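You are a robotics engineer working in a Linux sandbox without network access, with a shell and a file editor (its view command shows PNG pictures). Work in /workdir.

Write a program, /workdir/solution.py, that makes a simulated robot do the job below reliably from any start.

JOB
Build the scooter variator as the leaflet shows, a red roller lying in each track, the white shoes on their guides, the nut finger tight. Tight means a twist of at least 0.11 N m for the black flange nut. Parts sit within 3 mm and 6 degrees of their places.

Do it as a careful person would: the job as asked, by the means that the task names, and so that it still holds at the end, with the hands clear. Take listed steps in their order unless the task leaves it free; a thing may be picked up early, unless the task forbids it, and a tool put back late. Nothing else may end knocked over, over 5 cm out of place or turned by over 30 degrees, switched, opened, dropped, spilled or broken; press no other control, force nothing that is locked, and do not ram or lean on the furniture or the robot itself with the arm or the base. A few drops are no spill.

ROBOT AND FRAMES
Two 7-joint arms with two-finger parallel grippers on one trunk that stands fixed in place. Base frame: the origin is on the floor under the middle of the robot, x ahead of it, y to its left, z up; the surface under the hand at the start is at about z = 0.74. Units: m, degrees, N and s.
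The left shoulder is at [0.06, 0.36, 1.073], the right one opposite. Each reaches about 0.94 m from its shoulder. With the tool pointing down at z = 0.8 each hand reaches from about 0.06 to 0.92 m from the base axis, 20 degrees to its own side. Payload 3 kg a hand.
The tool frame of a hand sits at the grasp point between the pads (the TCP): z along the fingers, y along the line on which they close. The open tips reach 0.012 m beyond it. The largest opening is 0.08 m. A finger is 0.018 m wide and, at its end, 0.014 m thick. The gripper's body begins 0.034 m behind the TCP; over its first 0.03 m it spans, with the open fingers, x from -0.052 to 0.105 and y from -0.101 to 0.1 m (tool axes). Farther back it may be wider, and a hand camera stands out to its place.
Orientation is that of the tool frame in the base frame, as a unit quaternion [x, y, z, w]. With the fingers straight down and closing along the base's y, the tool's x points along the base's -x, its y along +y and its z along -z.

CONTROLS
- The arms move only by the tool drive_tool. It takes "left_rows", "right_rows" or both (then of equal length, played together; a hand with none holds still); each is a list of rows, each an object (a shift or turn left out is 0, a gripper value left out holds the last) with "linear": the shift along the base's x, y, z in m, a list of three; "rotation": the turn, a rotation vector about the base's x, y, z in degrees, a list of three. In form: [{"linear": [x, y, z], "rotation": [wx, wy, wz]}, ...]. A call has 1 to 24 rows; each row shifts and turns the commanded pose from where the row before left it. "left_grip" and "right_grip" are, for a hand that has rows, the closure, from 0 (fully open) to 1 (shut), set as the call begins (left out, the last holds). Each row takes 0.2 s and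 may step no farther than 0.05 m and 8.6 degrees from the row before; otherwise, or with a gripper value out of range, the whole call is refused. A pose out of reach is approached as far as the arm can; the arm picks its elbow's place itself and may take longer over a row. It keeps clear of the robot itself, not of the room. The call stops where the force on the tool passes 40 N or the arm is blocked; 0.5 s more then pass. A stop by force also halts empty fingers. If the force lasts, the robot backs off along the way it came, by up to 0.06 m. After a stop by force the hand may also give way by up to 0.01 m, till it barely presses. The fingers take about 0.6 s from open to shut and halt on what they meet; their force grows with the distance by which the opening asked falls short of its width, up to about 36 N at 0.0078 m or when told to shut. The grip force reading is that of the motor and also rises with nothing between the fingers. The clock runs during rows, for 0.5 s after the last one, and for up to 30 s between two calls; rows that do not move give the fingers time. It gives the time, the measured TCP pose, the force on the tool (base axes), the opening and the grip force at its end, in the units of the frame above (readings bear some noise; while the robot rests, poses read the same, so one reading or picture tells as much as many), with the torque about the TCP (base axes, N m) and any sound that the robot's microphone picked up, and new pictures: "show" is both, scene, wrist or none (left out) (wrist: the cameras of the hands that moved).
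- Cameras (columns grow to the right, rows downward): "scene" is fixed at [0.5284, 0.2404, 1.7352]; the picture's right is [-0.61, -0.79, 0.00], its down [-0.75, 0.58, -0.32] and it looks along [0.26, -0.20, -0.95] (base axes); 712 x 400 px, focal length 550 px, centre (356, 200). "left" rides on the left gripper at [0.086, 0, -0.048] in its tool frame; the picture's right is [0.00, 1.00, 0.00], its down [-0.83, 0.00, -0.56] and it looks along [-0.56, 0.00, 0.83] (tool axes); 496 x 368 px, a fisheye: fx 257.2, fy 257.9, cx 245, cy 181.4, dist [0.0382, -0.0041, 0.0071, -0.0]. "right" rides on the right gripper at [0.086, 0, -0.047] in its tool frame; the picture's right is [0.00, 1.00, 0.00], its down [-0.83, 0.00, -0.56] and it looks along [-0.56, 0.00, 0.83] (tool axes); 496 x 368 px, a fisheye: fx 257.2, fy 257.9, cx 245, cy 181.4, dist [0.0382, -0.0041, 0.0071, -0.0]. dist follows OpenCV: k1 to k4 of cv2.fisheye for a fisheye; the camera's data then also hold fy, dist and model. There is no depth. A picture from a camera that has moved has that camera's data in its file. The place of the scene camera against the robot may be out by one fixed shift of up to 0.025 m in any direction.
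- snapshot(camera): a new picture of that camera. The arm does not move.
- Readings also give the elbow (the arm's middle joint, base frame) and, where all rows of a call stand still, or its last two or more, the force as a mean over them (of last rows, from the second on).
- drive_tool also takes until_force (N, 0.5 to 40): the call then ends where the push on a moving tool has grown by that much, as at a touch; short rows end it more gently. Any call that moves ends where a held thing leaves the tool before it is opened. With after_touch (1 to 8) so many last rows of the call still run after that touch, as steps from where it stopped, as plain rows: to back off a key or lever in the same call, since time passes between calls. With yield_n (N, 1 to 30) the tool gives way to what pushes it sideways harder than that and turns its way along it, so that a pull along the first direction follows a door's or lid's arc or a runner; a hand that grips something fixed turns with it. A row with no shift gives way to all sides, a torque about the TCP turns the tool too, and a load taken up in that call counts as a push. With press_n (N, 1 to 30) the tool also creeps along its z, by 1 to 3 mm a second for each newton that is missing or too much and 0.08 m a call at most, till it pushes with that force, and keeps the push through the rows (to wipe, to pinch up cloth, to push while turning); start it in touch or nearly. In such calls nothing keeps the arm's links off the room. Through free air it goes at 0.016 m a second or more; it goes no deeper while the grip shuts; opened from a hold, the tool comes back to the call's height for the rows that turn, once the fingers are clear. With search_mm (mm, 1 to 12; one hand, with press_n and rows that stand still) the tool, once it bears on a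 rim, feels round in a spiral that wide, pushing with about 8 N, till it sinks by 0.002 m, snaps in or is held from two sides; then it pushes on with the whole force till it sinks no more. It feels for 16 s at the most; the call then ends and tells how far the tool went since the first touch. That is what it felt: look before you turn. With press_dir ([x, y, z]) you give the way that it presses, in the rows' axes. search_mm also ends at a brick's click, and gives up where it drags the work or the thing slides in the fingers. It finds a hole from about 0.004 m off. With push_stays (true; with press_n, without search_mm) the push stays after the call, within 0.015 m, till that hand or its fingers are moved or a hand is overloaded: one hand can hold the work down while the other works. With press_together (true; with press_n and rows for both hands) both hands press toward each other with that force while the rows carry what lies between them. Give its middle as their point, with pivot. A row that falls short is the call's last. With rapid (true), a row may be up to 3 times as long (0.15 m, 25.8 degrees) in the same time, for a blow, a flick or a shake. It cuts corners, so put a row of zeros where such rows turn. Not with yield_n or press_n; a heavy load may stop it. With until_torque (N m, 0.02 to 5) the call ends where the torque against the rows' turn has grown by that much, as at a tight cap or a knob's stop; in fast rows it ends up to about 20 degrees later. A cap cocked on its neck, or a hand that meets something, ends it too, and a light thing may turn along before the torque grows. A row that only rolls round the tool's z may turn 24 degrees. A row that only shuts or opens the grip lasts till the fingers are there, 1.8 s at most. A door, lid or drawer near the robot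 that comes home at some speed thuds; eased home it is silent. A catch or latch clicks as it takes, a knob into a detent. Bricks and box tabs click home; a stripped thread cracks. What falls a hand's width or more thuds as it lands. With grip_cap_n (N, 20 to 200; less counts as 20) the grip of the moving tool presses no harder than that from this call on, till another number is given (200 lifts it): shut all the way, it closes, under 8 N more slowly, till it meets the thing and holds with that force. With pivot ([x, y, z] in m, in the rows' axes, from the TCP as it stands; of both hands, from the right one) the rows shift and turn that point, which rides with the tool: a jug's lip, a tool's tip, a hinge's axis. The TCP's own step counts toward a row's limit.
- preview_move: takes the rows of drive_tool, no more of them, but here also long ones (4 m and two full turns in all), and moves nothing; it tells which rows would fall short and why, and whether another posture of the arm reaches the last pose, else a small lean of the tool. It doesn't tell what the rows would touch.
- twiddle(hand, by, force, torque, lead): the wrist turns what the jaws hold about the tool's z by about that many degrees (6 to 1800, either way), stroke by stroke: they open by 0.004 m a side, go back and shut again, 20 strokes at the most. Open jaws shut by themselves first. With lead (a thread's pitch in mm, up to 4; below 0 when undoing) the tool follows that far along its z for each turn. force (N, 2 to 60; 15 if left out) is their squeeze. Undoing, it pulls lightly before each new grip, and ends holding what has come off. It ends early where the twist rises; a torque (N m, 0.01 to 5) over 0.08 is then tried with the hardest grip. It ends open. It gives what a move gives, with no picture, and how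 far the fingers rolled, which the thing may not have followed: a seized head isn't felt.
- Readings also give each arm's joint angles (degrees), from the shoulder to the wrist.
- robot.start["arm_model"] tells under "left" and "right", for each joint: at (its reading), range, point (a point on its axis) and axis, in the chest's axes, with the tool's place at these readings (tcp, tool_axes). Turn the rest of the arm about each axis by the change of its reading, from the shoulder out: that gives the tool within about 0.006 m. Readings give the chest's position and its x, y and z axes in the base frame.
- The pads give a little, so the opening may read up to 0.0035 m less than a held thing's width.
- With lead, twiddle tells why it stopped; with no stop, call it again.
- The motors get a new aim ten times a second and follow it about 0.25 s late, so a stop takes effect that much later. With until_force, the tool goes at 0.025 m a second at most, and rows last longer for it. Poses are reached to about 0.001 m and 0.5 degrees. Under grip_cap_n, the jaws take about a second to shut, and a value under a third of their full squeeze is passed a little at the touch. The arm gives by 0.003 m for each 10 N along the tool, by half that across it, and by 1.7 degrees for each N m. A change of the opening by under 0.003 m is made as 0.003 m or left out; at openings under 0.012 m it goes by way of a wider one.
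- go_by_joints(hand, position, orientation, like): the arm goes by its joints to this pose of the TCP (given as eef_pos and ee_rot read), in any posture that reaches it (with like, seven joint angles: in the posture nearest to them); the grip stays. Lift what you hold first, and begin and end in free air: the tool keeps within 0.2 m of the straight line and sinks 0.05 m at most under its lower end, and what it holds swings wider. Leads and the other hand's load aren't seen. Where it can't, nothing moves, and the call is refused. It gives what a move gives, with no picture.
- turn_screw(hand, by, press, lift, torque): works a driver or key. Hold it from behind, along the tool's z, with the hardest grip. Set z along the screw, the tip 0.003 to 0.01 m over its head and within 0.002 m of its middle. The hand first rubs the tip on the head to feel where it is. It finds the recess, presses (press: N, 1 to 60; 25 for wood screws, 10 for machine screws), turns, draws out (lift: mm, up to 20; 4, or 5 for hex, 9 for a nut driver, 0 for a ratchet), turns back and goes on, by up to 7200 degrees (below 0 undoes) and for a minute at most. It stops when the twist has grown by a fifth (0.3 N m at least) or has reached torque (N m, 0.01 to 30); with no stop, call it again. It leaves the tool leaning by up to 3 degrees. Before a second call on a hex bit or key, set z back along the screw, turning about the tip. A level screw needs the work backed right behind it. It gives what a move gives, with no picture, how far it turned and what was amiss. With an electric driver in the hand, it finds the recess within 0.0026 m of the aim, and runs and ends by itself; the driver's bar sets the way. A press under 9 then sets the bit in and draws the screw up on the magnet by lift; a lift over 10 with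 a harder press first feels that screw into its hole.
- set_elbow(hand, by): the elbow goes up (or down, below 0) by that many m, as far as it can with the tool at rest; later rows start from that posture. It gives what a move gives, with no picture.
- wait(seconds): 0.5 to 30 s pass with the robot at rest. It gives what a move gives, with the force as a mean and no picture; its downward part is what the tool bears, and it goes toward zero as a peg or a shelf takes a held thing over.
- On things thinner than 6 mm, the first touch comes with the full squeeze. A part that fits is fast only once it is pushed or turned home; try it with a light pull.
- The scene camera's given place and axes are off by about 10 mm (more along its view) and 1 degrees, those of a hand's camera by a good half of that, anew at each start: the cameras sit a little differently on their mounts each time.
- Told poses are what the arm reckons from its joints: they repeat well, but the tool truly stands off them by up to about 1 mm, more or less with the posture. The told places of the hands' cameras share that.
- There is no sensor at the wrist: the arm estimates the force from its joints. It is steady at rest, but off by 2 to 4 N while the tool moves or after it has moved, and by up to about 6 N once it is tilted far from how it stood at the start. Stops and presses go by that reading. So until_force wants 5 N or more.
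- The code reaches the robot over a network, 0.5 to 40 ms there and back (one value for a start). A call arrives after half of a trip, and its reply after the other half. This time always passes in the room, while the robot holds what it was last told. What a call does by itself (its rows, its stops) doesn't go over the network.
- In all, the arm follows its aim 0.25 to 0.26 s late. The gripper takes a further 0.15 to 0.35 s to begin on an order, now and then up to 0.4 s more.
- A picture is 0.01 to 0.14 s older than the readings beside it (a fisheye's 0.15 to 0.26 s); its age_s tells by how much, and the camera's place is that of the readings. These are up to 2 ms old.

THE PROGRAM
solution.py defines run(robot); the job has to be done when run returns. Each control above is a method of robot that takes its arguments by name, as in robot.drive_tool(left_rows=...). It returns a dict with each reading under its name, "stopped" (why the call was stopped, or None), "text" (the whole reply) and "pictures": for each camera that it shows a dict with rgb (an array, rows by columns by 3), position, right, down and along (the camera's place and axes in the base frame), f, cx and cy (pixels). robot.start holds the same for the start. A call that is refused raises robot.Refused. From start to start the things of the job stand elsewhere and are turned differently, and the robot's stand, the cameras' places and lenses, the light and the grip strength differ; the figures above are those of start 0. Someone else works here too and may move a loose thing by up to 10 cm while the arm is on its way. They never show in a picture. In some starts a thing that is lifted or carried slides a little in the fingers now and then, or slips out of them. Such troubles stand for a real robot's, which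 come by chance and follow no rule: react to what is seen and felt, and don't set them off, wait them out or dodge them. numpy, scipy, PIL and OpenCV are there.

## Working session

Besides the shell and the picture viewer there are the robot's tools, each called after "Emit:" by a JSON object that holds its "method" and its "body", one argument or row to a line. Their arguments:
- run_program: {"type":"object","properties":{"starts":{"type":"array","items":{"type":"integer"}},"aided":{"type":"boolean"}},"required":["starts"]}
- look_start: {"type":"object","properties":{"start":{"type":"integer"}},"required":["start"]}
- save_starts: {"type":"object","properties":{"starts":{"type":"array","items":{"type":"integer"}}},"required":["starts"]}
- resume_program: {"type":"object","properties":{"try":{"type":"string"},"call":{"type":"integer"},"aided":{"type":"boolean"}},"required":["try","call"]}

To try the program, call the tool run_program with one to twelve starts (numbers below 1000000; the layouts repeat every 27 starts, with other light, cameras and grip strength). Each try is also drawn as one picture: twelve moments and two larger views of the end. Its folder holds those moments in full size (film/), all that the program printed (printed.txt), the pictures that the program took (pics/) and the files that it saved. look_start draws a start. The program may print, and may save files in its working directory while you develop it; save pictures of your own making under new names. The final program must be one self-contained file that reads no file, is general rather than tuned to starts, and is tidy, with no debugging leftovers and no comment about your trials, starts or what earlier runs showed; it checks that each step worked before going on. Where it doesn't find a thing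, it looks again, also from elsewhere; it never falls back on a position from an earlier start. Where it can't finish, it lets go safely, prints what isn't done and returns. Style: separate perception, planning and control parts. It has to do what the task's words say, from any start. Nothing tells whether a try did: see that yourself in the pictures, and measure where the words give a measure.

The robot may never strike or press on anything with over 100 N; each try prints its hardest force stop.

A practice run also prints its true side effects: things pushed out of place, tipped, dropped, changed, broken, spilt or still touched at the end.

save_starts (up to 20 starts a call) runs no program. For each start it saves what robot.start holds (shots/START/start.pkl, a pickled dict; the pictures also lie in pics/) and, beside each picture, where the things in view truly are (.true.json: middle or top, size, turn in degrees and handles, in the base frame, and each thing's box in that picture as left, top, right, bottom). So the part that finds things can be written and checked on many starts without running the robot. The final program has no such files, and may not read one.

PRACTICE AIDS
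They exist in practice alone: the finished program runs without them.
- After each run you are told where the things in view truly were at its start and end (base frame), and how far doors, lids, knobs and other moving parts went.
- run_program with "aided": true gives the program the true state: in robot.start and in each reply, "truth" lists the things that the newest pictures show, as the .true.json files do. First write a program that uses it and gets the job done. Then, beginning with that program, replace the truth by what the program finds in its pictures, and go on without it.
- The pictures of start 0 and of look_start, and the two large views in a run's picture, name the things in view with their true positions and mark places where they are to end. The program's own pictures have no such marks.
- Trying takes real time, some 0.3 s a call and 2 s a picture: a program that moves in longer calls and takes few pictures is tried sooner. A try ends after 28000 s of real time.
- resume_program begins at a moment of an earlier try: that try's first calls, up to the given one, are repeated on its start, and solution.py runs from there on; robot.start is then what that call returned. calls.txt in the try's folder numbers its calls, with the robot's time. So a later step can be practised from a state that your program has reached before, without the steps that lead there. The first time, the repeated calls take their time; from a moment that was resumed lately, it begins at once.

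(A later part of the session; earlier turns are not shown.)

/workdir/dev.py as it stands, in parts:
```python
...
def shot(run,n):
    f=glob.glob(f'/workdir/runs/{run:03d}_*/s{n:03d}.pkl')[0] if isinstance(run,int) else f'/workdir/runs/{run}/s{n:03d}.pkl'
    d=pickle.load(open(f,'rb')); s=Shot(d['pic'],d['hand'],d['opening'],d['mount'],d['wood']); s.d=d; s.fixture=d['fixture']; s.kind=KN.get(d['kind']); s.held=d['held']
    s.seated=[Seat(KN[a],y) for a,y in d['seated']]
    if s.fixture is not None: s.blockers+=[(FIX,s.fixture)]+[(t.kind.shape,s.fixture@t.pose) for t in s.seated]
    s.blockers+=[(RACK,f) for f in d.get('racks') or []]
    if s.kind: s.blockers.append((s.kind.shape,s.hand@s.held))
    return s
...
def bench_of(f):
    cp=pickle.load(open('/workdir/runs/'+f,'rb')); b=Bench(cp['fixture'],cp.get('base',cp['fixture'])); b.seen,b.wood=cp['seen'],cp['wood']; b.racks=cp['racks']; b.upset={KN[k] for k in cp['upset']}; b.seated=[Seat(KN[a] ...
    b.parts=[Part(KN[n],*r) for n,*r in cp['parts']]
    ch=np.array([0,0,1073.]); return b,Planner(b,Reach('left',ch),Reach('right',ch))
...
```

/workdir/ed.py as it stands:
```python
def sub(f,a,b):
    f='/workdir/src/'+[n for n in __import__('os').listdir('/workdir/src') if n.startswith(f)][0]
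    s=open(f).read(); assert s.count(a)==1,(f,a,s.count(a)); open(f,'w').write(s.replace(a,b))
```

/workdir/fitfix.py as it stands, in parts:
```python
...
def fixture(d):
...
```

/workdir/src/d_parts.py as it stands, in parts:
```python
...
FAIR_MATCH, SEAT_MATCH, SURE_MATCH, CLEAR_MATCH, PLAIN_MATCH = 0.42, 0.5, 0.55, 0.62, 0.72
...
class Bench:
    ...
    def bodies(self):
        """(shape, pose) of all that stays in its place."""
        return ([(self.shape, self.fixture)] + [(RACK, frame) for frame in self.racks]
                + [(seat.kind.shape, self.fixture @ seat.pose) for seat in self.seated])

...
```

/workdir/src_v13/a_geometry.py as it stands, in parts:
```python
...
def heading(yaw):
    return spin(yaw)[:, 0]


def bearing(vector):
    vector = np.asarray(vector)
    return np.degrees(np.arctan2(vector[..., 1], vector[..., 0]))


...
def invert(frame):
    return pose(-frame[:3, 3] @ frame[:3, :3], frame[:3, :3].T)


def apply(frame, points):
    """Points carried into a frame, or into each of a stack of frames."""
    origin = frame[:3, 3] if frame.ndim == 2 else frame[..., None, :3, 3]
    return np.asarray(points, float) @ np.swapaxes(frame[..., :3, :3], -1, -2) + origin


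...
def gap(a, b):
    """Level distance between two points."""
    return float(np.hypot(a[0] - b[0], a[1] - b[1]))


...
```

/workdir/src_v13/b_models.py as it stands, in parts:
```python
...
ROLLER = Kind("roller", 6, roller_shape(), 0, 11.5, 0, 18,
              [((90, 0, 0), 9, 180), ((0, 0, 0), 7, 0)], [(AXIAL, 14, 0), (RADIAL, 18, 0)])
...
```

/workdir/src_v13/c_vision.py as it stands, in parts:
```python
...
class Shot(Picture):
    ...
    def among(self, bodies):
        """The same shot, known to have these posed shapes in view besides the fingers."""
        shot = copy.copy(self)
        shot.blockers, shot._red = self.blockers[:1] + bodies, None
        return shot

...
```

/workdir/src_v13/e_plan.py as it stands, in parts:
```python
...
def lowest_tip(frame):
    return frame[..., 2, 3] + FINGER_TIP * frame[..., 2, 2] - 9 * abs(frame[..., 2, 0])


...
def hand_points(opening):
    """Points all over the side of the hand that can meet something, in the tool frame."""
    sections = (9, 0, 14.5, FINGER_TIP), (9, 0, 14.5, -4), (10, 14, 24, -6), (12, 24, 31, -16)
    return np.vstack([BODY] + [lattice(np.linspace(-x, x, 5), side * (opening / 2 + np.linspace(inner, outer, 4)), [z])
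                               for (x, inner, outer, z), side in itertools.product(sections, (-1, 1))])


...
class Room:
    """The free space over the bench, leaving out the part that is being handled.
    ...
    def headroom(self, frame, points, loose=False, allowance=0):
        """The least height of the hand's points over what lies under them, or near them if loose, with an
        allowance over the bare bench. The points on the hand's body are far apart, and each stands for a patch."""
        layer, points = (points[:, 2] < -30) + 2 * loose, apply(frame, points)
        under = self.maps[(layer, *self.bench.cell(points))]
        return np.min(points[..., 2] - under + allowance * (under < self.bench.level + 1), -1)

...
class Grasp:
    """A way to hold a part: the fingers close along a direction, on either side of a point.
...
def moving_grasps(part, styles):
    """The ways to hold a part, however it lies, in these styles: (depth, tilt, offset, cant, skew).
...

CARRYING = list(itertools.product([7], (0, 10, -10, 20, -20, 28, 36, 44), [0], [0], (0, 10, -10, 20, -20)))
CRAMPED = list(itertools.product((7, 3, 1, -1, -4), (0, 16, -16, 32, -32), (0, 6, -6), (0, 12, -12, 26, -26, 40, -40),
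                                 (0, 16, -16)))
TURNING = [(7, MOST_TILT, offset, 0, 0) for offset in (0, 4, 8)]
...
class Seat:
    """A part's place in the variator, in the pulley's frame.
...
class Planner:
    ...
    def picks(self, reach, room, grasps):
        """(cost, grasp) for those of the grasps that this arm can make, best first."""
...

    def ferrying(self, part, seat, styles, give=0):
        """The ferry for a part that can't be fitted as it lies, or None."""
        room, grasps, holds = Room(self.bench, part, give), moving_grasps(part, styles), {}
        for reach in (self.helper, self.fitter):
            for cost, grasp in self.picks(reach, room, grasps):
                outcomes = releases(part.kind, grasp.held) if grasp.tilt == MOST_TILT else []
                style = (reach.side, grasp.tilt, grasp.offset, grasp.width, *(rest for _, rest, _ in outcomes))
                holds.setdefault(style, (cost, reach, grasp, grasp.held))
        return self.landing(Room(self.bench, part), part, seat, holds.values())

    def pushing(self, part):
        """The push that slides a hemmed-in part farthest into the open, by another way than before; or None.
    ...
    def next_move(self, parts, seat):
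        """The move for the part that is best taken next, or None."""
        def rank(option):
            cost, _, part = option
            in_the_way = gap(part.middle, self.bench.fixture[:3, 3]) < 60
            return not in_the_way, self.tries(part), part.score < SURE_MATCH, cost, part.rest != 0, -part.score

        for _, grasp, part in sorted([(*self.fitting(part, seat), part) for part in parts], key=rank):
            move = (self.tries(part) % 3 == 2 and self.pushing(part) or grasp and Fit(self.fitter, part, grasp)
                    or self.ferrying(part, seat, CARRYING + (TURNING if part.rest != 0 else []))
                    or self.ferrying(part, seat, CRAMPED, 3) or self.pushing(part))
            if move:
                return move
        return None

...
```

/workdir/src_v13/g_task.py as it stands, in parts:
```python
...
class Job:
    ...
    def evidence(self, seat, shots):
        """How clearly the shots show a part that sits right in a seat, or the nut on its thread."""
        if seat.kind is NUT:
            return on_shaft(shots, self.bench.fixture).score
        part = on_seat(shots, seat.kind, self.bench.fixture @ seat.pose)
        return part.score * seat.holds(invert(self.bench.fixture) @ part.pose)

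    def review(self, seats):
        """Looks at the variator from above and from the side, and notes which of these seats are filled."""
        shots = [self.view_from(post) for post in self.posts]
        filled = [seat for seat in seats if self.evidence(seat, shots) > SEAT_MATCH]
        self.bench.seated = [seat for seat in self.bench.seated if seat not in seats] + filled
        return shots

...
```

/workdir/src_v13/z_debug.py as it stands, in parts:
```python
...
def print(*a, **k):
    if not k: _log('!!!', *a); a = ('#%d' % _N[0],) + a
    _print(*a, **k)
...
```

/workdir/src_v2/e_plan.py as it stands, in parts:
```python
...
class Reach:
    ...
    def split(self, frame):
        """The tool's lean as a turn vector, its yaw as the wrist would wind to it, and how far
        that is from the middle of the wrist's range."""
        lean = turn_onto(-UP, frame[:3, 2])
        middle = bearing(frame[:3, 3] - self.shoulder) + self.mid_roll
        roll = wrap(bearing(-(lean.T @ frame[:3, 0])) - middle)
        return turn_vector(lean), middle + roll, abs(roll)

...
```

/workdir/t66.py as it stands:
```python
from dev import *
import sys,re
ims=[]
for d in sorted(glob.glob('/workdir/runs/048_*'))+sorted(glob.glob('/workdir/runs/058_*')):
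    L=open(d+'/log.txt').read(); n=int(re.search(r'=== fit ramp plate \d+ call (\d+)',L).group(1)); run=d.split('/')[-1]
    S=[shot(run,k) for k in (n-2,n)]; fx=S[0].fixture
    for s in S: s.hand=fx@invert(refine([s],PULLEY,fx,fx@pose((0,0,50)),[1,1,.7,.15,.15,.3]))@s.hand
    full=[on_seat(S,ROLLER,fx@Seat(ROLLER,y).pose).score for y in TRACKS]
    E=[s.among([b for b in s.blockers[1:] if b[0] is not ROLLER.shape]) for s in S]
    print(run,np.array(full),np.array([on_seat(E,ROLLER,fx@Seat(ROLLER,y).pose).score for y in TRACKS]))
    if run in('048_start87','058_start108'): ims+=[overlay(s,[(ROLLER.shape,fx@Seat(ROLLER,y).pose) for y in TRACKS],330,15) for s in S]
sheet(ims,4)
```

View /workdir/tmp/a.png

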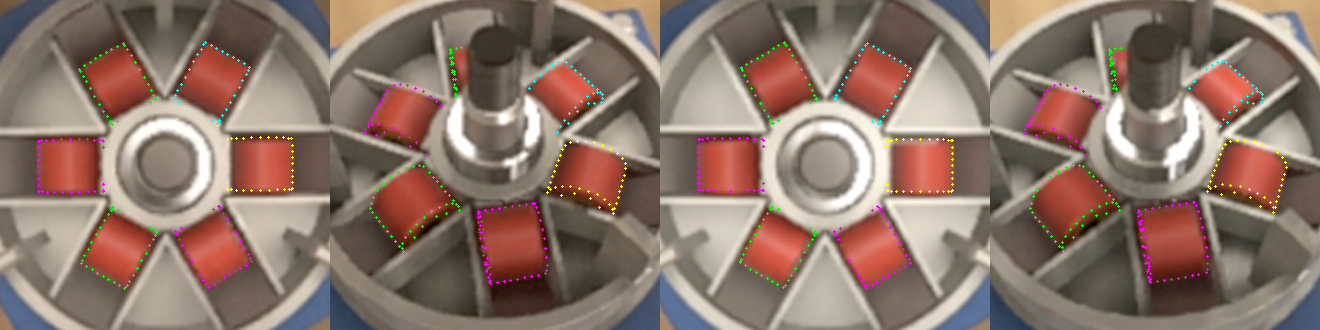

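```bash
cd /workdir; for r in 6 5; do sed -i -E "s/spill = red & silhouette\(shot, part.points, [0-9]\)/spill = red \& silhouette(shot, part.points, $r)/" src/d_parts.py; echo ring $r; python t66.py | sed 's/.*\] \[//; s/\]//' | tr ' ' '\n' | grep . | sort -n | head -8 | tr '\n' ' '; echo; python t65.py 049 051 054 059 | sed 's/np.float64//g' | awk 'NR<3 {print $(NF-5),$(NF-4),$(NF-3); next} {printf "%s ", $(NF-1)}'; echo; done
```

```text
ring 6
0.52 0.53 0.53 0.54 0.54 0.54 0.55 0.55 
[0.85 0.86 0.9
w [0.65 0.67
-0.2 -0.2 0.3 0.2 -0.1 -0.1 0.3 0.4 0.1 0.1 -0.3 -0.1 0.4 0.7 0.4 0.5 0.2 0.2 0.2 0.2 0.1 0.2 0.2 0.2 0.1 0.1 0.1 0.3 0.1 0.3 0.2 
ring 5
0.58 0.58 0.58 0.59 0.59 0.59 0.59 0.6 
[0.85 0.86 0.9
w [0.65 0.67
-0.1 -0.1 0.3 0.3 0.0 -0.0 0.4 0.4 0.2 0.2 -0.2 -0.1 0.4 0.7 0.5 0.6 0.2 0.3 0.2 0.3 0.1 0.3 0.2 0.3 0.1 0.3 0.2 0.4 0.1 0.4 0.3 
```

```bash
cd /workdir; sed -i -E "s/spill = red & silhouette\(shot, part.points, [0-9]\)/spill = red \& silhouette(shot, part.points, 9)/" src/d_parts.py; python - <<'E'
from ed import sub
sub('g','''        filled = [seat for seat in seats if self.evidence(seat, shots) > SEAT_MATCH]
''','''        bodies = self.bench.bodies() + [(seat.kind.shape, self.bench.fixture @ seat.pose) for seat in seats]
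        allowing = [shot.among(bodies) for shot in shots]
        filled = [seat for seat in seats if self.evidence(seat, allowing) > SEAT_MATCH]
''')
sub('e','''CARRYING = list(''','''def track_grasps(part, fixture):
    """The ways to pinch a roller that is lodged on a track's walls: across the track, wherever that meets it."""
    place = part.middle - fixture[:3, 3]
    if part.kind is not ROLLER or gap(place, (0, 0)) > 40:
        return []
    found, across = [], heading(bearing(place) + 90)
    for side, floor, tilt, offset in itertools.product((1, -1), (43, 45, 47), range(-9, 10, 3), range(-8, 9, 2)):
        grasp = Grasp(part, side * across, np.ptp(part.points @ across), part.middle, floor - place[2], tilt, offset)
        grasp.awkwardness += abs(offset) / 3 + floor / 2
        found.append(grasp)
    return found


CARRYING = list(''')
sub('e','''    def ferrying(self, part, seat, styles, give=0):
        """The ferry for a part that can't be fitted as it lies, or None."""
        room, grasps, holds = Room(self.bench, part, give), moving_grasps(part, styles), {}
''','''    def ferrying(self, part, seat, grasps, give=0):
        """The ferry by one of these grasps for a part that can't be fitted as it lies, or None."""
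        room, holds = Room(self.bench, part, give), {}
''')
sub('e','''                    or self.ferrying(part, seat, CARRYING + (TURNING if part.rest != 0 else []))
                    or self.ferrying(part, seat, CRAMPED, 3) or self.pushing(part))''','''                    or self.ferrying(part, seat, moving_grasps(part, CARRYING + (TURNING if part.rest != 0 else [])))
                    or self.ferrying(part, seat, moving_grasps(part, CRAMPED), 3)
                    or self.ferrying(part, seat, track_grasps(part, self.bench.fixture), 3) or self.pushing(part))''')
E
cat > t67.py <<'E'
from dev import *
import sys
for a in sys.argv[1:]:
    run,cp=a.split(':'); b,P=bench_of(f'{run}/cp{int(cp):03d}.pkl'); P.letdowns=[]
    for p in b.parts:
        if not p.stray: continue
        t0=time.time(); G=track_grasps(p,b.fixture); room=Room(b,p,3); pk=P.picks(P.fitter,room,G)
        print(a,apply(invert(b.fixture),p.middle),len(pk),[(round(c,1),round(g.width),round(lowest_tip(g.pose)-b.level),g.tilt,g.offset,round(float(room.headroom(g.pose,hand_points(g.opening))),1)) for c,g in pk[:4]])
        m=P.next_move([p],Seat(ROLLER,90)); print('   ',type(m).__name__,'%.0fs'%(time.time()-t0),m and hasattr(m,'grasp') and (m.grasp.width,m.grasp.tilt,m.grasp.offset,m.grasp.cant,lowest_tip(m.grasp.pose)-b.level))
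E
ls runs/049_start90/cp1*.pkl runs/059_start119/cp1*.pkl | tr '\n' ' '; python t67.py 049_start90:112 059_start119:103 059_start119:119 059_start119:134 059_start119:184
```

```text
runs/049_start90/cp104.pkl runs/049_start90/cp112.pkl runs/049_start90/cp116.pkl runs/049_start90/cp126.pkl runs/049_start90/cp130.pkl runs/049_start90/cp139.pkl runs/049_start90/cp148.pkl runs/049_start90/cp156.pkl runs/059_start119/cp103.pkl runs/059_start119/cp111.pkl runs/059_start119/cp119.pkl runs/059_start119/cp126.pkl runs/059_start119/cp134.pkl runs/059_start119/cp141.pkl runs/059_start119/cp149.pkl runs/059_start119/cp176.pkl runs/059_start119/cp184.pkl runs/059_start119/cp190.pkl runs/059_start119/cp198.pkl 049_start90:112 [24.29 15.63 48.68] 12 [(np.float64(28.9), 18, 47, -9, -8, 6.0), (np.float64(28.9), 18, 47, 9, 8, 6.0), (np.float64(29.0), 18, 47, -6, -8, 6.2), (np.float64(29.0), 18, 47, 6, 8, 6.2)]
    Ferry 6s (18, -32, -6, 0, np.float64(44.632290061389995))
059_start119:103 [ 27.87 -16.62  43.56] 0 []
    Push 2s False
059_start119:119 [ 28.89 -17.54  45.13] 0 []
    Push 3s False
059_start119:134 [ 26.37 -15.24  44.14] 10 [(np.float64(27.9), 19, 43, -9, -8, 2.0), (np.float64(28.3), 19, 43, 9, 8, 2.0), (np.float64(28.3), 19, 45, -9, -8, 4.0), (np.float64(28.7), 19, 45, 9, 8, 4.0)]
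    Ferry 6s (np.float64(18.74460194026318), -9, -8, 0, np.float64(43.0))
059_start119:184 [28.2  15.18 43.73] 0 []
    Push 3s False
```

```bash
cd /workdir; ls; wc -l src/*; cat src/e_plan.py
```

```text
__pycache__
build.py
cfg.txt
crop.py
dev.py
devlib.py
dr.py
ed.py
edge.py
fitfix.py
fitparts.py
geo.py
hook1.py
hook10.py
hook2.py
hook3.py
hook4.py
hook5.py
hook6.py
hook7.py
hook8.py
hook9.py
lg.py
mont.py
p1.py
pics
pm.py
runs
sh2.py
shots
show.py
solution.py
src
src_v1
src_v10
src_v11
src_v12
src_v13
src_v2
src_v3
src_v4
src_v5
src_v6
src_v7
src_v8
src_v9
start0
t1.py
t10.py
t11.py
t12.py
t13.py
t14.py
t15.py
t16.py
t17.py
t18.py
t19.py
t2.py
t20.py
t21.py
t22.py
t23.py
t24.py
t25.py
t26.py
t27.py
t28.py
t29.py
t3.py
t30.py
t31.py
t32.py
t33.py
t34.py
t35.py
t36.py
t37.py
t38.py
t39.py
t4.py
t40.py
t41.py
t42.py
t43.py
t44.py
t45.py
t46.py
t47.py
t48.py
t49.py
t5.py
t50.py
t51.py
t52.py
t53.py
t54.py
t55.py
t56.py
t57.py
t58.py
t59.py
t6.py
t60.py
t61.py
t62.py
t63.py
t64.py
t65.py
t66.py
t67.py
t7.py
t8.py
t9.py
tmp
   171 src/a_geometry.py
   229 src/b_models.py
   292 src/c_vision.py
   506 src/d_parts.py
   542 src/e_plan.py
   152 src/f_control.py
   492 src/g_task.py
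   115 src/z_debug.py
  2499 total

# ======================================================================================
# Planning: reach, clearance, grasps and ways
# ======================================================================================

DOWN = np.diag([-1.0, 1.0, -1.0])
NEVER, UNSURE = np.inf, 60.0
LEAST_TILT, MOST_TILT, CAMERA_SLANT = -34, 52, 34


def tool(position, yaw, tilt=0, toward=0):
    """A tool pose: fingers down, turned by yaw, then tilted so that they point toward a heading."""
    return pose(position, turn(-tilt * heading(toward + 90)) @ spin(yaw) @ DOWN)


def backed(frame, distance):
    """The tool pose drawn back along its fingers."""
    return frame @ pose((0, 0, -distance))


def lowest_tip(frame):
    return frame[..., 2, 3] + FINGER_TIP * frame[..., 2, 2] - 9 * abs(frame[..., 2, 0])


def body_points():
    """Points on the palm, the box behind it, the camera on its mast and the wrist's housing."""
    across, narrow = np.linspace(-105, 105, 17), (-20, -7, 7, 20)
    palm = [lattice(xs, across, [z]) for xs, z in (((-23, -8, 8, 23), -34), ((-30, 30), -60), ((-34, 34), -95))]
    box = [lattice((-52, -40), narrow, [-44]), lattice([-54], narrow, (-65, -88))]
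    mast = [lattice([x], narrow, [z]) for x, z in ((45, -76), (60, -68), (76, -57), (86, -52), (95, -47), (106, -62))]
    housing = [62 * heading(yaw) + z * UP for yaw in range(0, 360, 30) for z in (-108, -160)]
    return np.vstack(palm + box + mast + housing)


BODY = body_points()


@functools.lru_cache(maxsize=None)
def hand_points(opening):
    """Points all over the side of the hand that can meet something, in the tool frame."""
    sections = (9, 0, 14.5, FINGER_TIP), (9, 0, 14.5, -4), (10, 14, 24, -6), (12, 24, 31, -16)
    return np.vstack([BODY] + [lattice(np.linspace(-x, x, 5), side * (opening / 2 + np.linspace(inner, outer, 4)), [z])
                               for (x, inner, outer, z), side in itertools.product(sections, (-1, 1))])


SWEPT = np.vstack([BODY] + [hand_points(opening)[len(BODY):] for opening in (0, 27, 54, 80)])


class Reach:
    """What one arm can reach, and the way its tool takes between two poses. Takes stacks of poses too."""

    UPPER_ARM, FOREARM, KINK, WRIST, OFFSET = 326.6, 392.8, 12.1, 207.0, 88.0
    EASY, LIMIT = 696.0, 711.0

    def __init__(self, side, chest):
        self.side = side
        sign = 1 if side == "left" else -1
        self.shoulder = chest + (60, 360 * sign, 0)
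        self.mid_roll = -45 * sign

    def wrist(self, frame):
        axis = frame[..., :3, 2]
        back = frame[..., :3, 3] - self.WRIST * axis
        inward = np.cross(axis, np.cross(self.shoulder - back, axis))
        return back + self.OFFSET * inward / np.linalg.norm(inward, axis=-1, keepdims=True)

    def stretch(self, frame):
        return np.linalg.norm(self.wrist(frame) - self.shoulder, axis=-1)

    def backbend(self, frame):
        """How far the hand is bent up against the forearm, with the elbow up."""
        out, stretch = self.wrist(frame) - self.shoulder, self.stretch(frame)
        level = np.linalg.norm(out[..., :2], axis=-1)
        corner = (stretch ** 2 + self.FOREARM ** 2 - self.UPPER_ARM ** 2) / (2 * stretch * self.FOREARM)
        droop = np.arccos(np.clip(corner, -1, 1)) + np.radians(self.KINK) - np.arctan2(out[..., 2], level)
        ahead = (frame[..., :2, 2] * out[..., :2]).sum(-1) / level
        return np.degrees(np.arcsin(np.clip(ahead * np.sin(droop) + frame[..., 2, 2] * np.cos(droop), -1, 1)))

    def roll(self, frame):
        """The tool's yaw, lean aside, from the middle of the wrist's range."""
        x, z = frame[..., :3, 0], frame[..., :3, 2]
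        level = x[..., :2] + x[..., 2:] * z[..., :2] / (1.001 - z[..., 2:])
        return wrap(bearing(-level) - bearing(frame[..., :3, 3] - self.shoulder) - self.mid_roll)

    def yaw(self, frame):
        """The tool's yaw as the wrist would wind to it."""
        return bearing(frame[..., :3, 3] - self.shoulder) + self.mid_roll + self.roll(frame)

    def cost(self, frame):
        stretch, roll = self.stretch(frame), abs(self.roll(frame))
        cost = (np.maximum(0, stretch - self.EASY) / 6) ** 2 + (np.maximum(0, roll - 130) / 20) ** 2
        return np.where((stretch > self.LIMIT) | (roll > 154) | (self.backbend(frame) > 22), NEVER, cost)

    def way(self, start, end, stride=35, swing=8):
        """Poses from start (left out) to end, a row apart."""
        lean, last_lean = (turn_vector(turn_onto(-UP, frame[:3, 2])) for frame in (start, end))
        yaw, shift = self.yaw(start), end[:3, 3] - start[:3, 3]
        tip, wind = last_lean - lean, self.yaw(end) - yaw
        count = int(max(np.linalg.norm(shift) / stride, (abs(wind) + np.linalg.norm(tip)) / swing)) + 1
        return [pose(start[:3, 3] + shift * t, turn(lean + tip * t) @ spin(yaw + wind * t) @ DOWN)
                for t in np.arange(1, count) / count] + [end]


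class Room:
    """The free space over the bench, leaving out the part that is being handled.
    The hand is to stay CLEARANCE over things, and may come closer by give at a cost."""

    CLEARANCE = 1.5

    def __init__(self, bench, without=None, give=0):
        self.bench, self.give = bench, give
        known, unknown = bench.heights(without)
        self.maps = bench.level + np.array([np.maximum(bench.spread(known, a), bench.spread(unknown, b))
                                            for a, b in ((0, 0), (7, 0), (7, 8), (14, 8))])
        self.tight, self.wide = self.maps[0], bench.spread(self.maps[0], 48)

    def headroom(self, frame, points, loose=False, allowance=0):
        """The least height of the hand's points over what lies under them, or near them if loose, with an
        allowance over the bare bench. The points on the hand's body are far apart, and each stands for a patch."""
        layer, points = (points[:, 2] < -30) + 2 * loose, apply(frame, points)
        under = self.maps[(layer, *self.bench.cell(points))]
        return np.min(points[..., 2] - under + allowance * (under < self.bench.level + 1), -1)

    def crowding(self, frames, points):
        lack = np.maximum(0, self.CLEARANCE - self.headroom(frames, points))
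        return np.where(lack > self.give, NEVER, 5 * lack)

    def cost(self, reach, frames, points, so_far=0.0):
        """The cost so far plus that of each tool pose in a stack, for reach and clearance."""
        wrist = reach.wrist(frames)
        costs = np.where(wrist[:, 2] - 65 > self.wide[self.bench.cell(wrist)], so_far + reach.cost(frames), NEVER)
        left = costs < NEVER
        costs[left] += self.crowding(frames[left], points)
        left = costs < NEVER
        costs[left] += 0.2 * np.clip(6 - self.headroom(frames[left], points, True), 0, 10)
        return costs

    def entry_cost(self, reach, frames, opening, so_far=0.0):
        """The same for open fingers that come up to each pose along their length, and shut there."""
        costs = self.cost(reach, frames, hand_points(opening))
        left = costs < NEVER
        costs[left] += self.crowding(frames[left], hand_points(max(0, opening - 13)))
        for back in (12, 24, 60, 105):
            left = costs < NEVER
            costs[left] = np.maximum(costs[left], self.cost(reach, backed(frames[left], back), hand_points(opening)))
        return so_far + costs

    @staticmethod
    def eased(way, levels, plateau):
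        """A stack of poses raised or lowered to these levels, with ramps between them."""
        levels[[0, -1]] = np.maximum(levels[[0, -1]], way[[0, -1], 2, 3])
        apart = np.abs(np.subtract.outer(np.arange(len(way)), np.arange(len(way))))
        return shifted(way, np.outer((levels - 16 * np.maximum(apart - plateau, 0)).max(1) - way[:, 2, 3], UP))

    def route(self, reach, start, end):
        """Poses for an empty hand to pass from start to end, clear of everything however far it is open."""
        way = np.array([start] + reach.way(start, end, 12, 5))
        levels = np.maximum(way[:, 2, 3] + 14 - self.headroom(way, SWEPT, True), min(start[2, 3], end[2, 3]))
        way = self.eased(way, levels, 3)
        return [*way[:-1:3], way[-1], end]

    def carriage(self, reach, start, end, points, load):
        """The same with a load in hand. Of the ways tried it is the one on which a fall would do least harm:
        low, over bare wood with no edge to send it rolling, and away from the bench's front and back."""
        found, uneven = [], (self.maps[2] > self.bench.level + 1) | ~self.bench.top()
        detours = [shifted(start, 55 * heading(yaw)) for yaw in range(0, 360, 30)]
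        for via, share in itertools.product([start] + detours, (0.5, 1)):
            stops = start, via, pose(via[:3, 3] + share * (end[:3, 3] - via[:3, 3]), end[:3, :3]), end
            way = np.array([start] + [frame for a, b in zip(stops, stops[1:]) if not np.allclose(a, b)
                                      for frame in reach.way(a, b, 16, 7)])
            way = self.eased(way, way[:, 2, 3] + 12 - self.headroom(way, np.vstack([points, load]), True, 7), 1)
            passing = apply(way, load)
            harm = (passing[..., 2].min(1) - self.bench.level + 30 * uneven[self.bench.cell(passing)].any(1)
                    + abs(way[:, 0, 3] - self.bench.fixture[0, 3]) / 4)
            found.append((np.sum(5 + harm + np.minimum(20 * reach.cost(way), 2000)), way))
        return [*min(found, key=lambda item: item[0])[1], end]


class Grasp:
    """A way to hold a part: the fingers close along a direction, on either side of a point.

    tips is the height of the finger tips over that point, offset the distance by which the point
    sits toward the camera, and tilt the turn that lifts the camera. cant lifts one finger and skew
    turns both about the vertical; the part gives way to these two as the fingers shut."""

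    def __init__(self, part, closing, width, point, tips, tilt=0, offset=0, cant=0, skew=0):
        self.kind, self.part_pose, self.width = part.kind, part.pose, width
        self.tilt, self.offset, self.cant, self.skew = tilt, offset, cant, skew
        self.opening = width + 12 + round(abs(skew) / 4 + max(0, abs(cant) - 12) / 4)
        self.awkwardness = abs(tilt) / 12 + abs(cant) / 4 + abs(skew) / 6 + 15 * abs(closing[2]) + max(0, tips) / 2
        across = np.cross(UP, closing) / np.hypot(*closing[:2])
        square = pose(rotation=np.c_[across, closing, np.cross(across, closing)] @ turn((0, tilt, 0)))
        square[:3, 3] = point - apply(square, (offset, 0, 5))
        square[2, 3] += point[2] + tips - lowest_tip(square)
        self.held = invert(square) @ part.pose
        self.pose = pose(point, spin(skew) @ turn(cant * across)) @ pose(-point) @ square

    def is_sound(self):
        """Whether both pads reach well onto the part's sides, with nothing wider between the fingers."""
        x, y, z = apply(self.held, self.kind.shape.points).T
        y -= (y.min() + y.max()) / 2
        if np.any((abs(x) < 9) & (z < FINGER_TIP) & (abs(y) > self.width / 2 + 1)):
            return False
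        points = apply(invert(self.pose) @ self.part_pose, self.kind.shape.points)
        rims = [points[abs(y - side * self.width / 2) < 1] for side in (-1, 1)]
        sides = [np.linspace(rim, rim.mean(0), 5) for rim in rims]
        return all(np.minimum(9 - abs(side[..., 0]), FINGER_TIP - side[..., 2]).max() > 3 for side in sides)

    def aim_at(self, part):
        """Follows the part to where it has been found to lie."""
        off = invert(part.pose) @ self.part_pose
        part_pose = part.pose @ self.kind.equal(bearing(off[:3, 0]), off[2, 2] < 0)
        self.pose, self.part_pose = part_pose @ invert(self.part_pose) @ self.pose, part_pose


def fitting_grasps(part):
    """The ways to hold a part, lying the usual way, that leave its lower portion free to go in."""
    directions, width, _ = part.kind.pinches[0]
    tips = {SLEEVE: 9, ROLLER: -2.5, PLATE: 2.5, SHOE: 0.5, NUT: -2}[part.kind]
    if part.kind is ROLLER:
        styles = [(0, offset, cant) for offset in (-4.5, 4.5) for cant in (0, 3, -3, 6, -6, 9, -9)]
    else:
        styles = [(tilt,) for tilt in ((0,) if part.kind is NUT else (0, 6, -6, 12, -12, 18, -18))]
    return [Grasp(part, part.pose[:3, :3] @ direction, width, part.middle, tips, *style)
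            for direction in directions for style in styles]


def moving_grasps(part, styles):
    """The ways to hold a part, however it lies, in these styles: (depth, tilt, offset, cant, skew).
    The finger tips go down by depth from its middle. Round sides need no skew."""
    if part.kind is PLATE and part.rest == LEANING:
        found = fitting_grasps(Part(PLATE, np.eye(4)))
        for grasp in found:
            grasp.aim_at(part)
        return found
    found, heights = [], part.points[:, 2]
    for directions, width, height in part.kind.pinches:
        point = apply(part.pose, height * UP)
        closings = np.array(directions) @ part.pose[:3, :3].T
        suited = [style for style in styles if directions is not RADIAL or style[4] == 0]
        for closing, (depth, tilt, offset, cant, skew) in itertools.product(closings, suited):
            slope = 90 - angle_between(closing, UP)
            lean = abs(slope - cant)
            tips = max(-depth, heights.min() + 2.8 + (width / 2 + 21) * np.sin(np.radians(lean)) - point[2])
            if lean < 33 and abs(cant) < abs(slope) + 13 and point[2] + tips < heights.max() - 4:
                found.append(Grasp(part, closing, width, point, tips, tilt, offset, cant, skew))
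    return [grasp for grasp in found if grasp.is_sound()]


def track_grasps(part, fixture):
    """The ways to pinch a roller that is lodged on a track's walls: across the track, wherever that meets it."""
    place = part.middle - fixture[:3, 3]
    if part.kind is not ROLLER or gap(place, (0, 0)) > 40:
        return []
    found, across = [], heading(bearing(place) + 90)
    for side, floor, tilt, offset in itertools.product((1, -1), (43, 45, 47), range(-9, 10, 3), range(-8, 9, 2)):
< truncated lines 382-421 >
...at leave it just as well seated."""

    TRACK_FINGERS = 23.0

    def __init__(self, kind, yaw=0):
        self.kind, self.yaw = kind, yaw
        position, rotation, self.narrows, self.floor, self.depth, self.slack = {
            SLEEVE: ((0, 0, 33), (0, 0, 0), (SHAFT_TOP - 12,), 47.0, -2.5, 6.0),
            ROLLER: ((26.0, 0, 38.0), (90, 0, 0), (20.0,), 46.3, 0.0, 1.3),
            PLATE: ((0, 0, 54), (0, 0, 0), (SHAFT_TOP - 54, GUIDE_TOP - 55), 0.0, -2.5, 5.5),
            SHOE: ((40.1, 0, 50.3), (0, 0, 0), (GUIDE_TOP - 50.3,), 0.0, -3.5, 6.0),
            NUT: ((0, 0, 68.3), (0, 0, 0), (SHAFT_TOP - 68.3,), 0.0, 6.7, 4.5)}[kind]
        self.pose = pose(rotation=spin(yaw)) @ pose(position, turn(rotation))
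        self.entry = self.narrows[0]
        self.equals = np.array([kind.equal(angle, flipped) for flipped in (False, True)[:1 + (kind is ROLLER)]
                                for angle in range(0, 360, kind.period or (3 if kind is ROLLER else 15))])

    def twist(self, frame):
        """How far a part at this pose is turned against the guides."""
        return wrap(bearing(frame[:3, 0]) - self.yaw, self.kind.period) if self.kind in (PLATE, SHOE) else 0

    def holds(self, frame):
        """Whether a part at this pose sits right."""
        off = invert(self.pose) @ frame
        return (np.linalg.norm(apply(off, self.kind.middle) - self.kind.middle) < 2.5
                and angle_between(off[:3, 2], UP) < 5 and abs(self.twist(frame)) < 5.9)

    def tool_pose(self, fixture, equal, held, height=0):
        """The tool pose that holds the part at a height over the seat, as far as the fingers may go down.
        Over a track, the fingers keep between the shaft and the guides."""
        frame = pose(height * UP) @ self.pose @ equal @ invert(held)
        frame[..., 2, 3] += np.maximum(0, self.floor - lowest_tip(frame))
        if self.kind is ROLLER:
            radius = (frame[..., :3, 3] + 9 * frame[..., :3, 2]) @ heading(self.yaw)
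            frame = shifted(frame, np.multiply.outer(self.TRACK_FINGERS - radius, heading(self.yaw)))
        return fixture @ frame

    def cost(self, fixture, frames, held):
        """How ill each tool pose in a stack suits this seat."""
        local = invert(fixture @ pose(rotation=spin(self.yaw))) @ frames
        tilt, inward = np.degrees(np.arccos(np.clip(-local[:, 2, 2], -1, 1))), local[:, 0, 0] < 0
        if self.kind is ROLLER:
            radius = (local @ held)[:, 0, 3]
            return np.where((tilt < 10) & (radius > 25.7) & (radius < 33), tilt / 5 + 0.5 * inward, NEVER)
        if self.kind is SHOE:
            return 3.0 * inward
        askew = (tilt > 2) | (np.hypot(local[:, 0, 3], local[:, 1, 3]) > 2)
        return np.where(askew & (self.kind is NUT), NEVER, 0.5 * (1 + frames[:, 0, 0]))


Fit = collections.namedtuple("Fit", "reach part grasp")
Ferry = collections.namedtuple("Ferry", "reach part grasp release landed")
Push = collections.namedtuple("Push", "reach part start end")


def pushers(part, yaw, bottom):
    """A stack of tool poses with the shut fingers just behind a part and over a level, to push it toward a heading."""
    leans = [(0, 0)] + list(itertools.product((15, 30, 45, 55), range(0, 360, 30)))
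    frames = np.array([tool((0, 0, 0), yaw + quarter, *lean) for quarter in range(0, 360, 90) for lean in leans])
    frames[:, :3, 3] = part.middle - apply(frames, [(0, 0, FINGER_TIP - 4)])[:, 0]
    fingers, top = hand_points(0)[len(BODY):], part.points[:, 2].max()
    frames[:, 2, 3] += bottom + 2.5 - apply(frames, fingers)[..., 2].min(1)
    frames = frames[apply(frames, BODY)[..., 2].min(1) > top + 5]
    fingers = apply(frames, fingers)
    front = np.where(fingers[..., 2] < top + 2, fingers @ heading(yaw), -np.inf).max(1)
    return shifted(frames, np.outer((part.points @ heading(yaw)).min() - 5 - front, heading(yaw)))


class Planner:
    """Chooses viewpoints, grasps, and places to set a part down within the fitting hand's reach.
    letdowns holds the part's place and the tool pose for each try that has come to nothing."""

    def __init__(self, bench, fitter, helper):
        self.bench, self.fitter, self.helper = bench, fitter, helper
        self.letdowns = []

    def tries(self, part):
        return sum(gap(place, part.middle) < 15 for place, _ in self.letdowns)

    def is_hopeful(self, part):
        """Whether a part is worth another try. A stray is in the way, and worth more of them."""
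        return self.tries(part) < (9 if part.stray else 3)

    def doubts(self, frames):
        """The cost of each tool pose in a stack for being like one that came to nothing."""
        offs = [invert(frame) @ frames for _, frame in self.letdowns]
        return sum(6 * (np.linalg.norm(off[:, :3, 3], axis=1) < 12) * (np.trace(off, axis1=1, axis2=2) > 3.9)
                   for off in offs)

    def viewpoint(self, reach, here, mount, target, distance, slant=0, taken=()):
        """(cost, tool pose) from which the camera looks down on a target at about this slant,
        and from another side than in the shots already taken."""
        yaws, extras = np.array(list(itertools.product(range(0, 360, 20), (-12, 0, 12, 24)))).T
        frames = np.array([pose(rotation=spin(yaw) @ DOWN @ turn((0, CAMERA_SLANT - slant - extra, 0)))
                           for yaw, extra in zip(yaws, extras)])
        frames[:, :3, 3] = target - apply(frames @ mount, [(0, 0, distance)])[:, 0]
        frames[:, 2, 3] += np.maximum(0, 16 - Room(self.bench).headroom(frames, SWEPT, True))
        costs = (reach.cost(frames) + abs(extras) / 8 + abs(reach.yaw(frames) - reach.yaw(here)) / 200
                 + np.linalg.norm(frames[:, :3, 3] - here[:3, 3], axis=1) / 400)
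        if gap(target, self.bench.fixture[:3, 3]) > 50:
            around = target + lattice((-8, 8), (-8, 8), [0])
            costs += [30 * self.bench.hides(around, eye).mean() for eye in (frames @ mount)[:, :3, 3]]
        for shot in taken:
            costs += 20 * np.maximum(0, (frames @ mount)[:, :3, 2] @ shot.camera[:3, 2] - 0.55)
        return costs.min(), frames[costs.argmin()]

    def picks(self, reach, room, grasps):
        """(cost, grasp) for those of the grasps that this arm can make, best first."""
        found = []
        for opening in {grasp.opening for grasp in grasps}:
            alike = [grasp for grasp in grasps if grasp.opening == opening]
            frames = np.array([grasp.pose for grasp in alike])
            costs = room.entry_cost(reach, frames, opening, self.doubts(frames))
            found += [(cost + grasp.awkwardness, grasp) for cost, grasp in zip(costs, alike) if cost < NEVER]
        return sorted(found, key=lambda item: item[0])

    def seating(self, room, seat, held):
        """(cost, equal): the best of the seat's equal turns for a part held this way."""
        frames = seat.tool_pose(self.bench.fixture, seat.equals, held)
        costs = room.cost(self.fitter, frames, BODY, seat.cost(self.bench.fixture, frames, held))
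        return costs.min(), seat.equals[costs.argmin()]

    def fitting(self, part, seat):
        """(cost, grasp) with which the fitting hand can take the part straight to its seat."""
        room, best = Room(self.bench, part), (NEVER, None)
        for cost, grasp in self.picks(self.fitter, room, fitting_grasps(part) if part.rest == 0 else []):
            if cost < best[0]:
                cost += self.seating(room, seat, grasp.held)[0]
            if cost < best[0]:
                best = cost, grasp
        return best

    def margins(self, room, part):
        """Per cell, how much bare wood would be left round a part that lay there."""
        bare = (self.bench.wood | self.bench.under(part)) & (room.tight < self.bench.level + 1)
        return cv2.distanceTransform(bare.astype(np.uint8), cv2.DIST_L2, 5) * self.bench.STEP - part.kind.radius

    def spots(self, room, part):
        """A stack of poses on free places within the fitting hand's reach, and their costs."""
        bench, margin = self.bench, self.margins(room, part)
        found = [(gap(place, part.middle) / 80 + max(0, 45 - free) / 20, pose(place, spin(yaw)))
                 for place, free in zip(bench.cells[::8, ::8].reshape(-1, 3), margin[::8, ::8].ravel())
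                 if free > 14 and self.fitter.stretch(tool(place + 15 * UP, 0)) < Reach.EASY
                 for yaw in range(0, 360, 30)]
        return np.reshape([spot for _, spot in found], (-1, 4, 4)), np.array([cost for cost, _ in found])

    def prospects(self, room, seat, rest, spots):
        """For each spot, the cost of the next step with a part that lies there this way:
        fitting it, or else turning it over."""
        kind = seat.kind
        part = Part(kind, kind.rests[rest][0], rest)
        if rest == 0:
            steps = [(grasp.awkwardness + self.seating(room, seat, grasp.held)[0], self.fitter, grasp)
                     for grasp in fitting_grasps(part)]
        else:
            steps = [(grasp.awkwardness + cost, reach, grasp) for grasp in moving_grasps(part, TURNING)
                     for cost, after, _ in releases(kind, grasp.held)
                     if cost < UNSURE and kind.quarter_turns(after) < kind.quarter_turns(rest)
                     for reach in (self.fitter, self.helper)]
        costs = [room.entry_cost(reach, spots @ grasp.pose, grasp.opening + 4, cost)
                 for cost, reach, grasp in sorted(steps, key=lambda step: round(step[0], 2))[:10]]
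        return np.min(costs + [np.full(len(spots), NEVER)], 0)

    def landing(self, room, part, seat, holds):
        """The ferry by the best of these holds (cost, reach, grasp, held): the tool pose at which
        to let go, and how the part will then lie; or None."""
        kind, best, prospects = part.kind, (NEVER, None), {}
        spots, spot_costs = self.spots(room, part)
        ways = [(cost + extra + 20 * kind.quarter_turns(rest), reach, grasp, held, rest, frame)
                for cost, reach, grasp, held in holds for extra, rest, frame in releases(kind, held)]
        for cost, reach, grasp, held, rest, frame in sorted(ways, key=lambda way: way[0]):
            if cost + 1.5 > best[0] or len(spots) == 0:
                break
            if rest not in prospects:
                prospects[rest] = spot_costs + self.prospects(room, seat, rest, spots)
            frames = spots @ frame
            costs = cost + prospects[rest] + abs(reach.yaw(frames) - reach.yaw(part.pose @ invert(held))) / 120
            costs = room.cost(reach, frames, hand_points(grasp.opening), np.where(costs < best[0], costs, NEVER))
            if costs.min() < best[0]:
                k = costs.argmin()
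                best = costs[k], Ferry(reach, part, grasp, frames[k], Part(kind, spots[k] @ kind.rests[rest][0], rest))
        return best[1]

    def ferrying(self, part, seat, grasps, give=0):
        """The ferry by one of these grasps for a part that can't be fitted as it lies, or None."""
        room, holds = Room(self.bench, part, give), {}
        for reach in (self.helper, self.fitter):
            for cost, grasp in self.picks(reach, room, grasps):
                outcomes = releases(part.kind, grasp.held) if grasp.tilt == MOST_TILT else []
                style = (reach.side, grasp.tilt, grasp.offset, grasp.width, *(rest for _, rest, _ in outcomes))
                holds.setdefault(style, (cost, reach, grasp, grasp.held))
        return self.landing(Room(self.bench, part), part, seat, holds.values())

    def pushing(self, part):
        """The push that slides a hemmed-in part farthest into the open, by another way than before; or None.
        For one that is lodged in the pulley, a short nudge is better than none."""
        bench, room, bottom = self.bench, Room(self.bench, part), part.points[:, 2].min()
        margin, best = self.margins(room, part), (NEVER, None)
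        is_lodged = bottom > bench.level + BASE_TOP + 3
        bottom = max(bottom, is_lodged * (bench.level + RIM_TOP))
        if part.points[:, 2].max() < bottom + 4:
            return None
        tried = [bearing(place - frame[:3, 3]) for place, frame in self.letdowns if gap(place, part.middle) < 15]

        def plight(place):
            away = min(np.linalg.norm(place - reach.shoulder) for reach in (self.fitter, self.helper))
            return max(0, 35 - margin[bench.cell(place)]) / 4 + max(0, away - 850) / 6

        for yaw, length in itertools.product(range(0, 360, 15), (8, 25, 50, 80)):
            shift = length * heading(yaw)
            gain = plight(part.middle) - plight(part.middle + shift) - length / 40
            cost = sum(max(0, 120 - abs(wrap(yaw - before))) / 5 for before in tried) - gain
            passing = part.points + np.linspace(shift / 4, shift, 8)[:, None]
            is_free = np.mean(room.tight[bench.cell(passing)] > bottom + 3) < 0.01
            helps = (is_free or length < 10) if is_lodged else (is_free and gain > 1)
            if cost > best[0] or not helps:
                continue
            starts = pushers(part, yaw, bottom)
            for reach in (self.helper, self.fitter):
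                costs = room.entry_cost(reach, starts, 0, cost + 3 * (1 + starts[:, 2, 2]))
                for share in (0.25, 0.5, 0.75, 1):
                    passed = shifted(starts, share * (length + 5) * heading(yaw))
                    costs[room.cost(reach, passed, hand_points(0), costs) == NEVER] = NEVER
                if costs.min() < best[0]:
                    start = starts[costs.argmin()]
                    best = costs.min(), Push(reach, part, start, shifted(start, (length + 5) * heading(yaw)))
        return best[1]

    def next_move(self, parts, seat):
        """The move for the part that is best taken next, or None."""
        def rank(option):
            cost, _, part = option
            in_the_way = gap(part.middle, self.bench.fixture[:3, 3]) < 60
            return not in_the_way, self.tries(part), part.score < SURE_MATCH, cost, part.rest != 0, -part.score

        for _, grasp, part in sorted([(*self.fitting(part, seat), part) for part in parts], key=rank):
            move = (self.tries(part) % 3 == 2 and self.pushing(part) or grasp and Fit(self.fitter, part, grasp)
                    or self.ferrying(part, seat, moving_grasps(part, CARRYING + (TURNING if part.rest != 0 else [])))
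                    or self.ferrying(part, seat, moving_grasps(part, CRAMPED), 3)
                    or self.ferrying(part, seat, track_grasps(part, self.bench.fixture), 3) or self.pushing(part))
            if move:
                return move
        return None

    def turning(self, part):
        """The upright grasp on a part on the shaft that leaves the wrist most room to turn it."""
        return min(fitting_grasps(part), key=lambda grasp: (abs(grasp.tilt), abs(self.fitter.roll(grasp.pose) - 30)))
```

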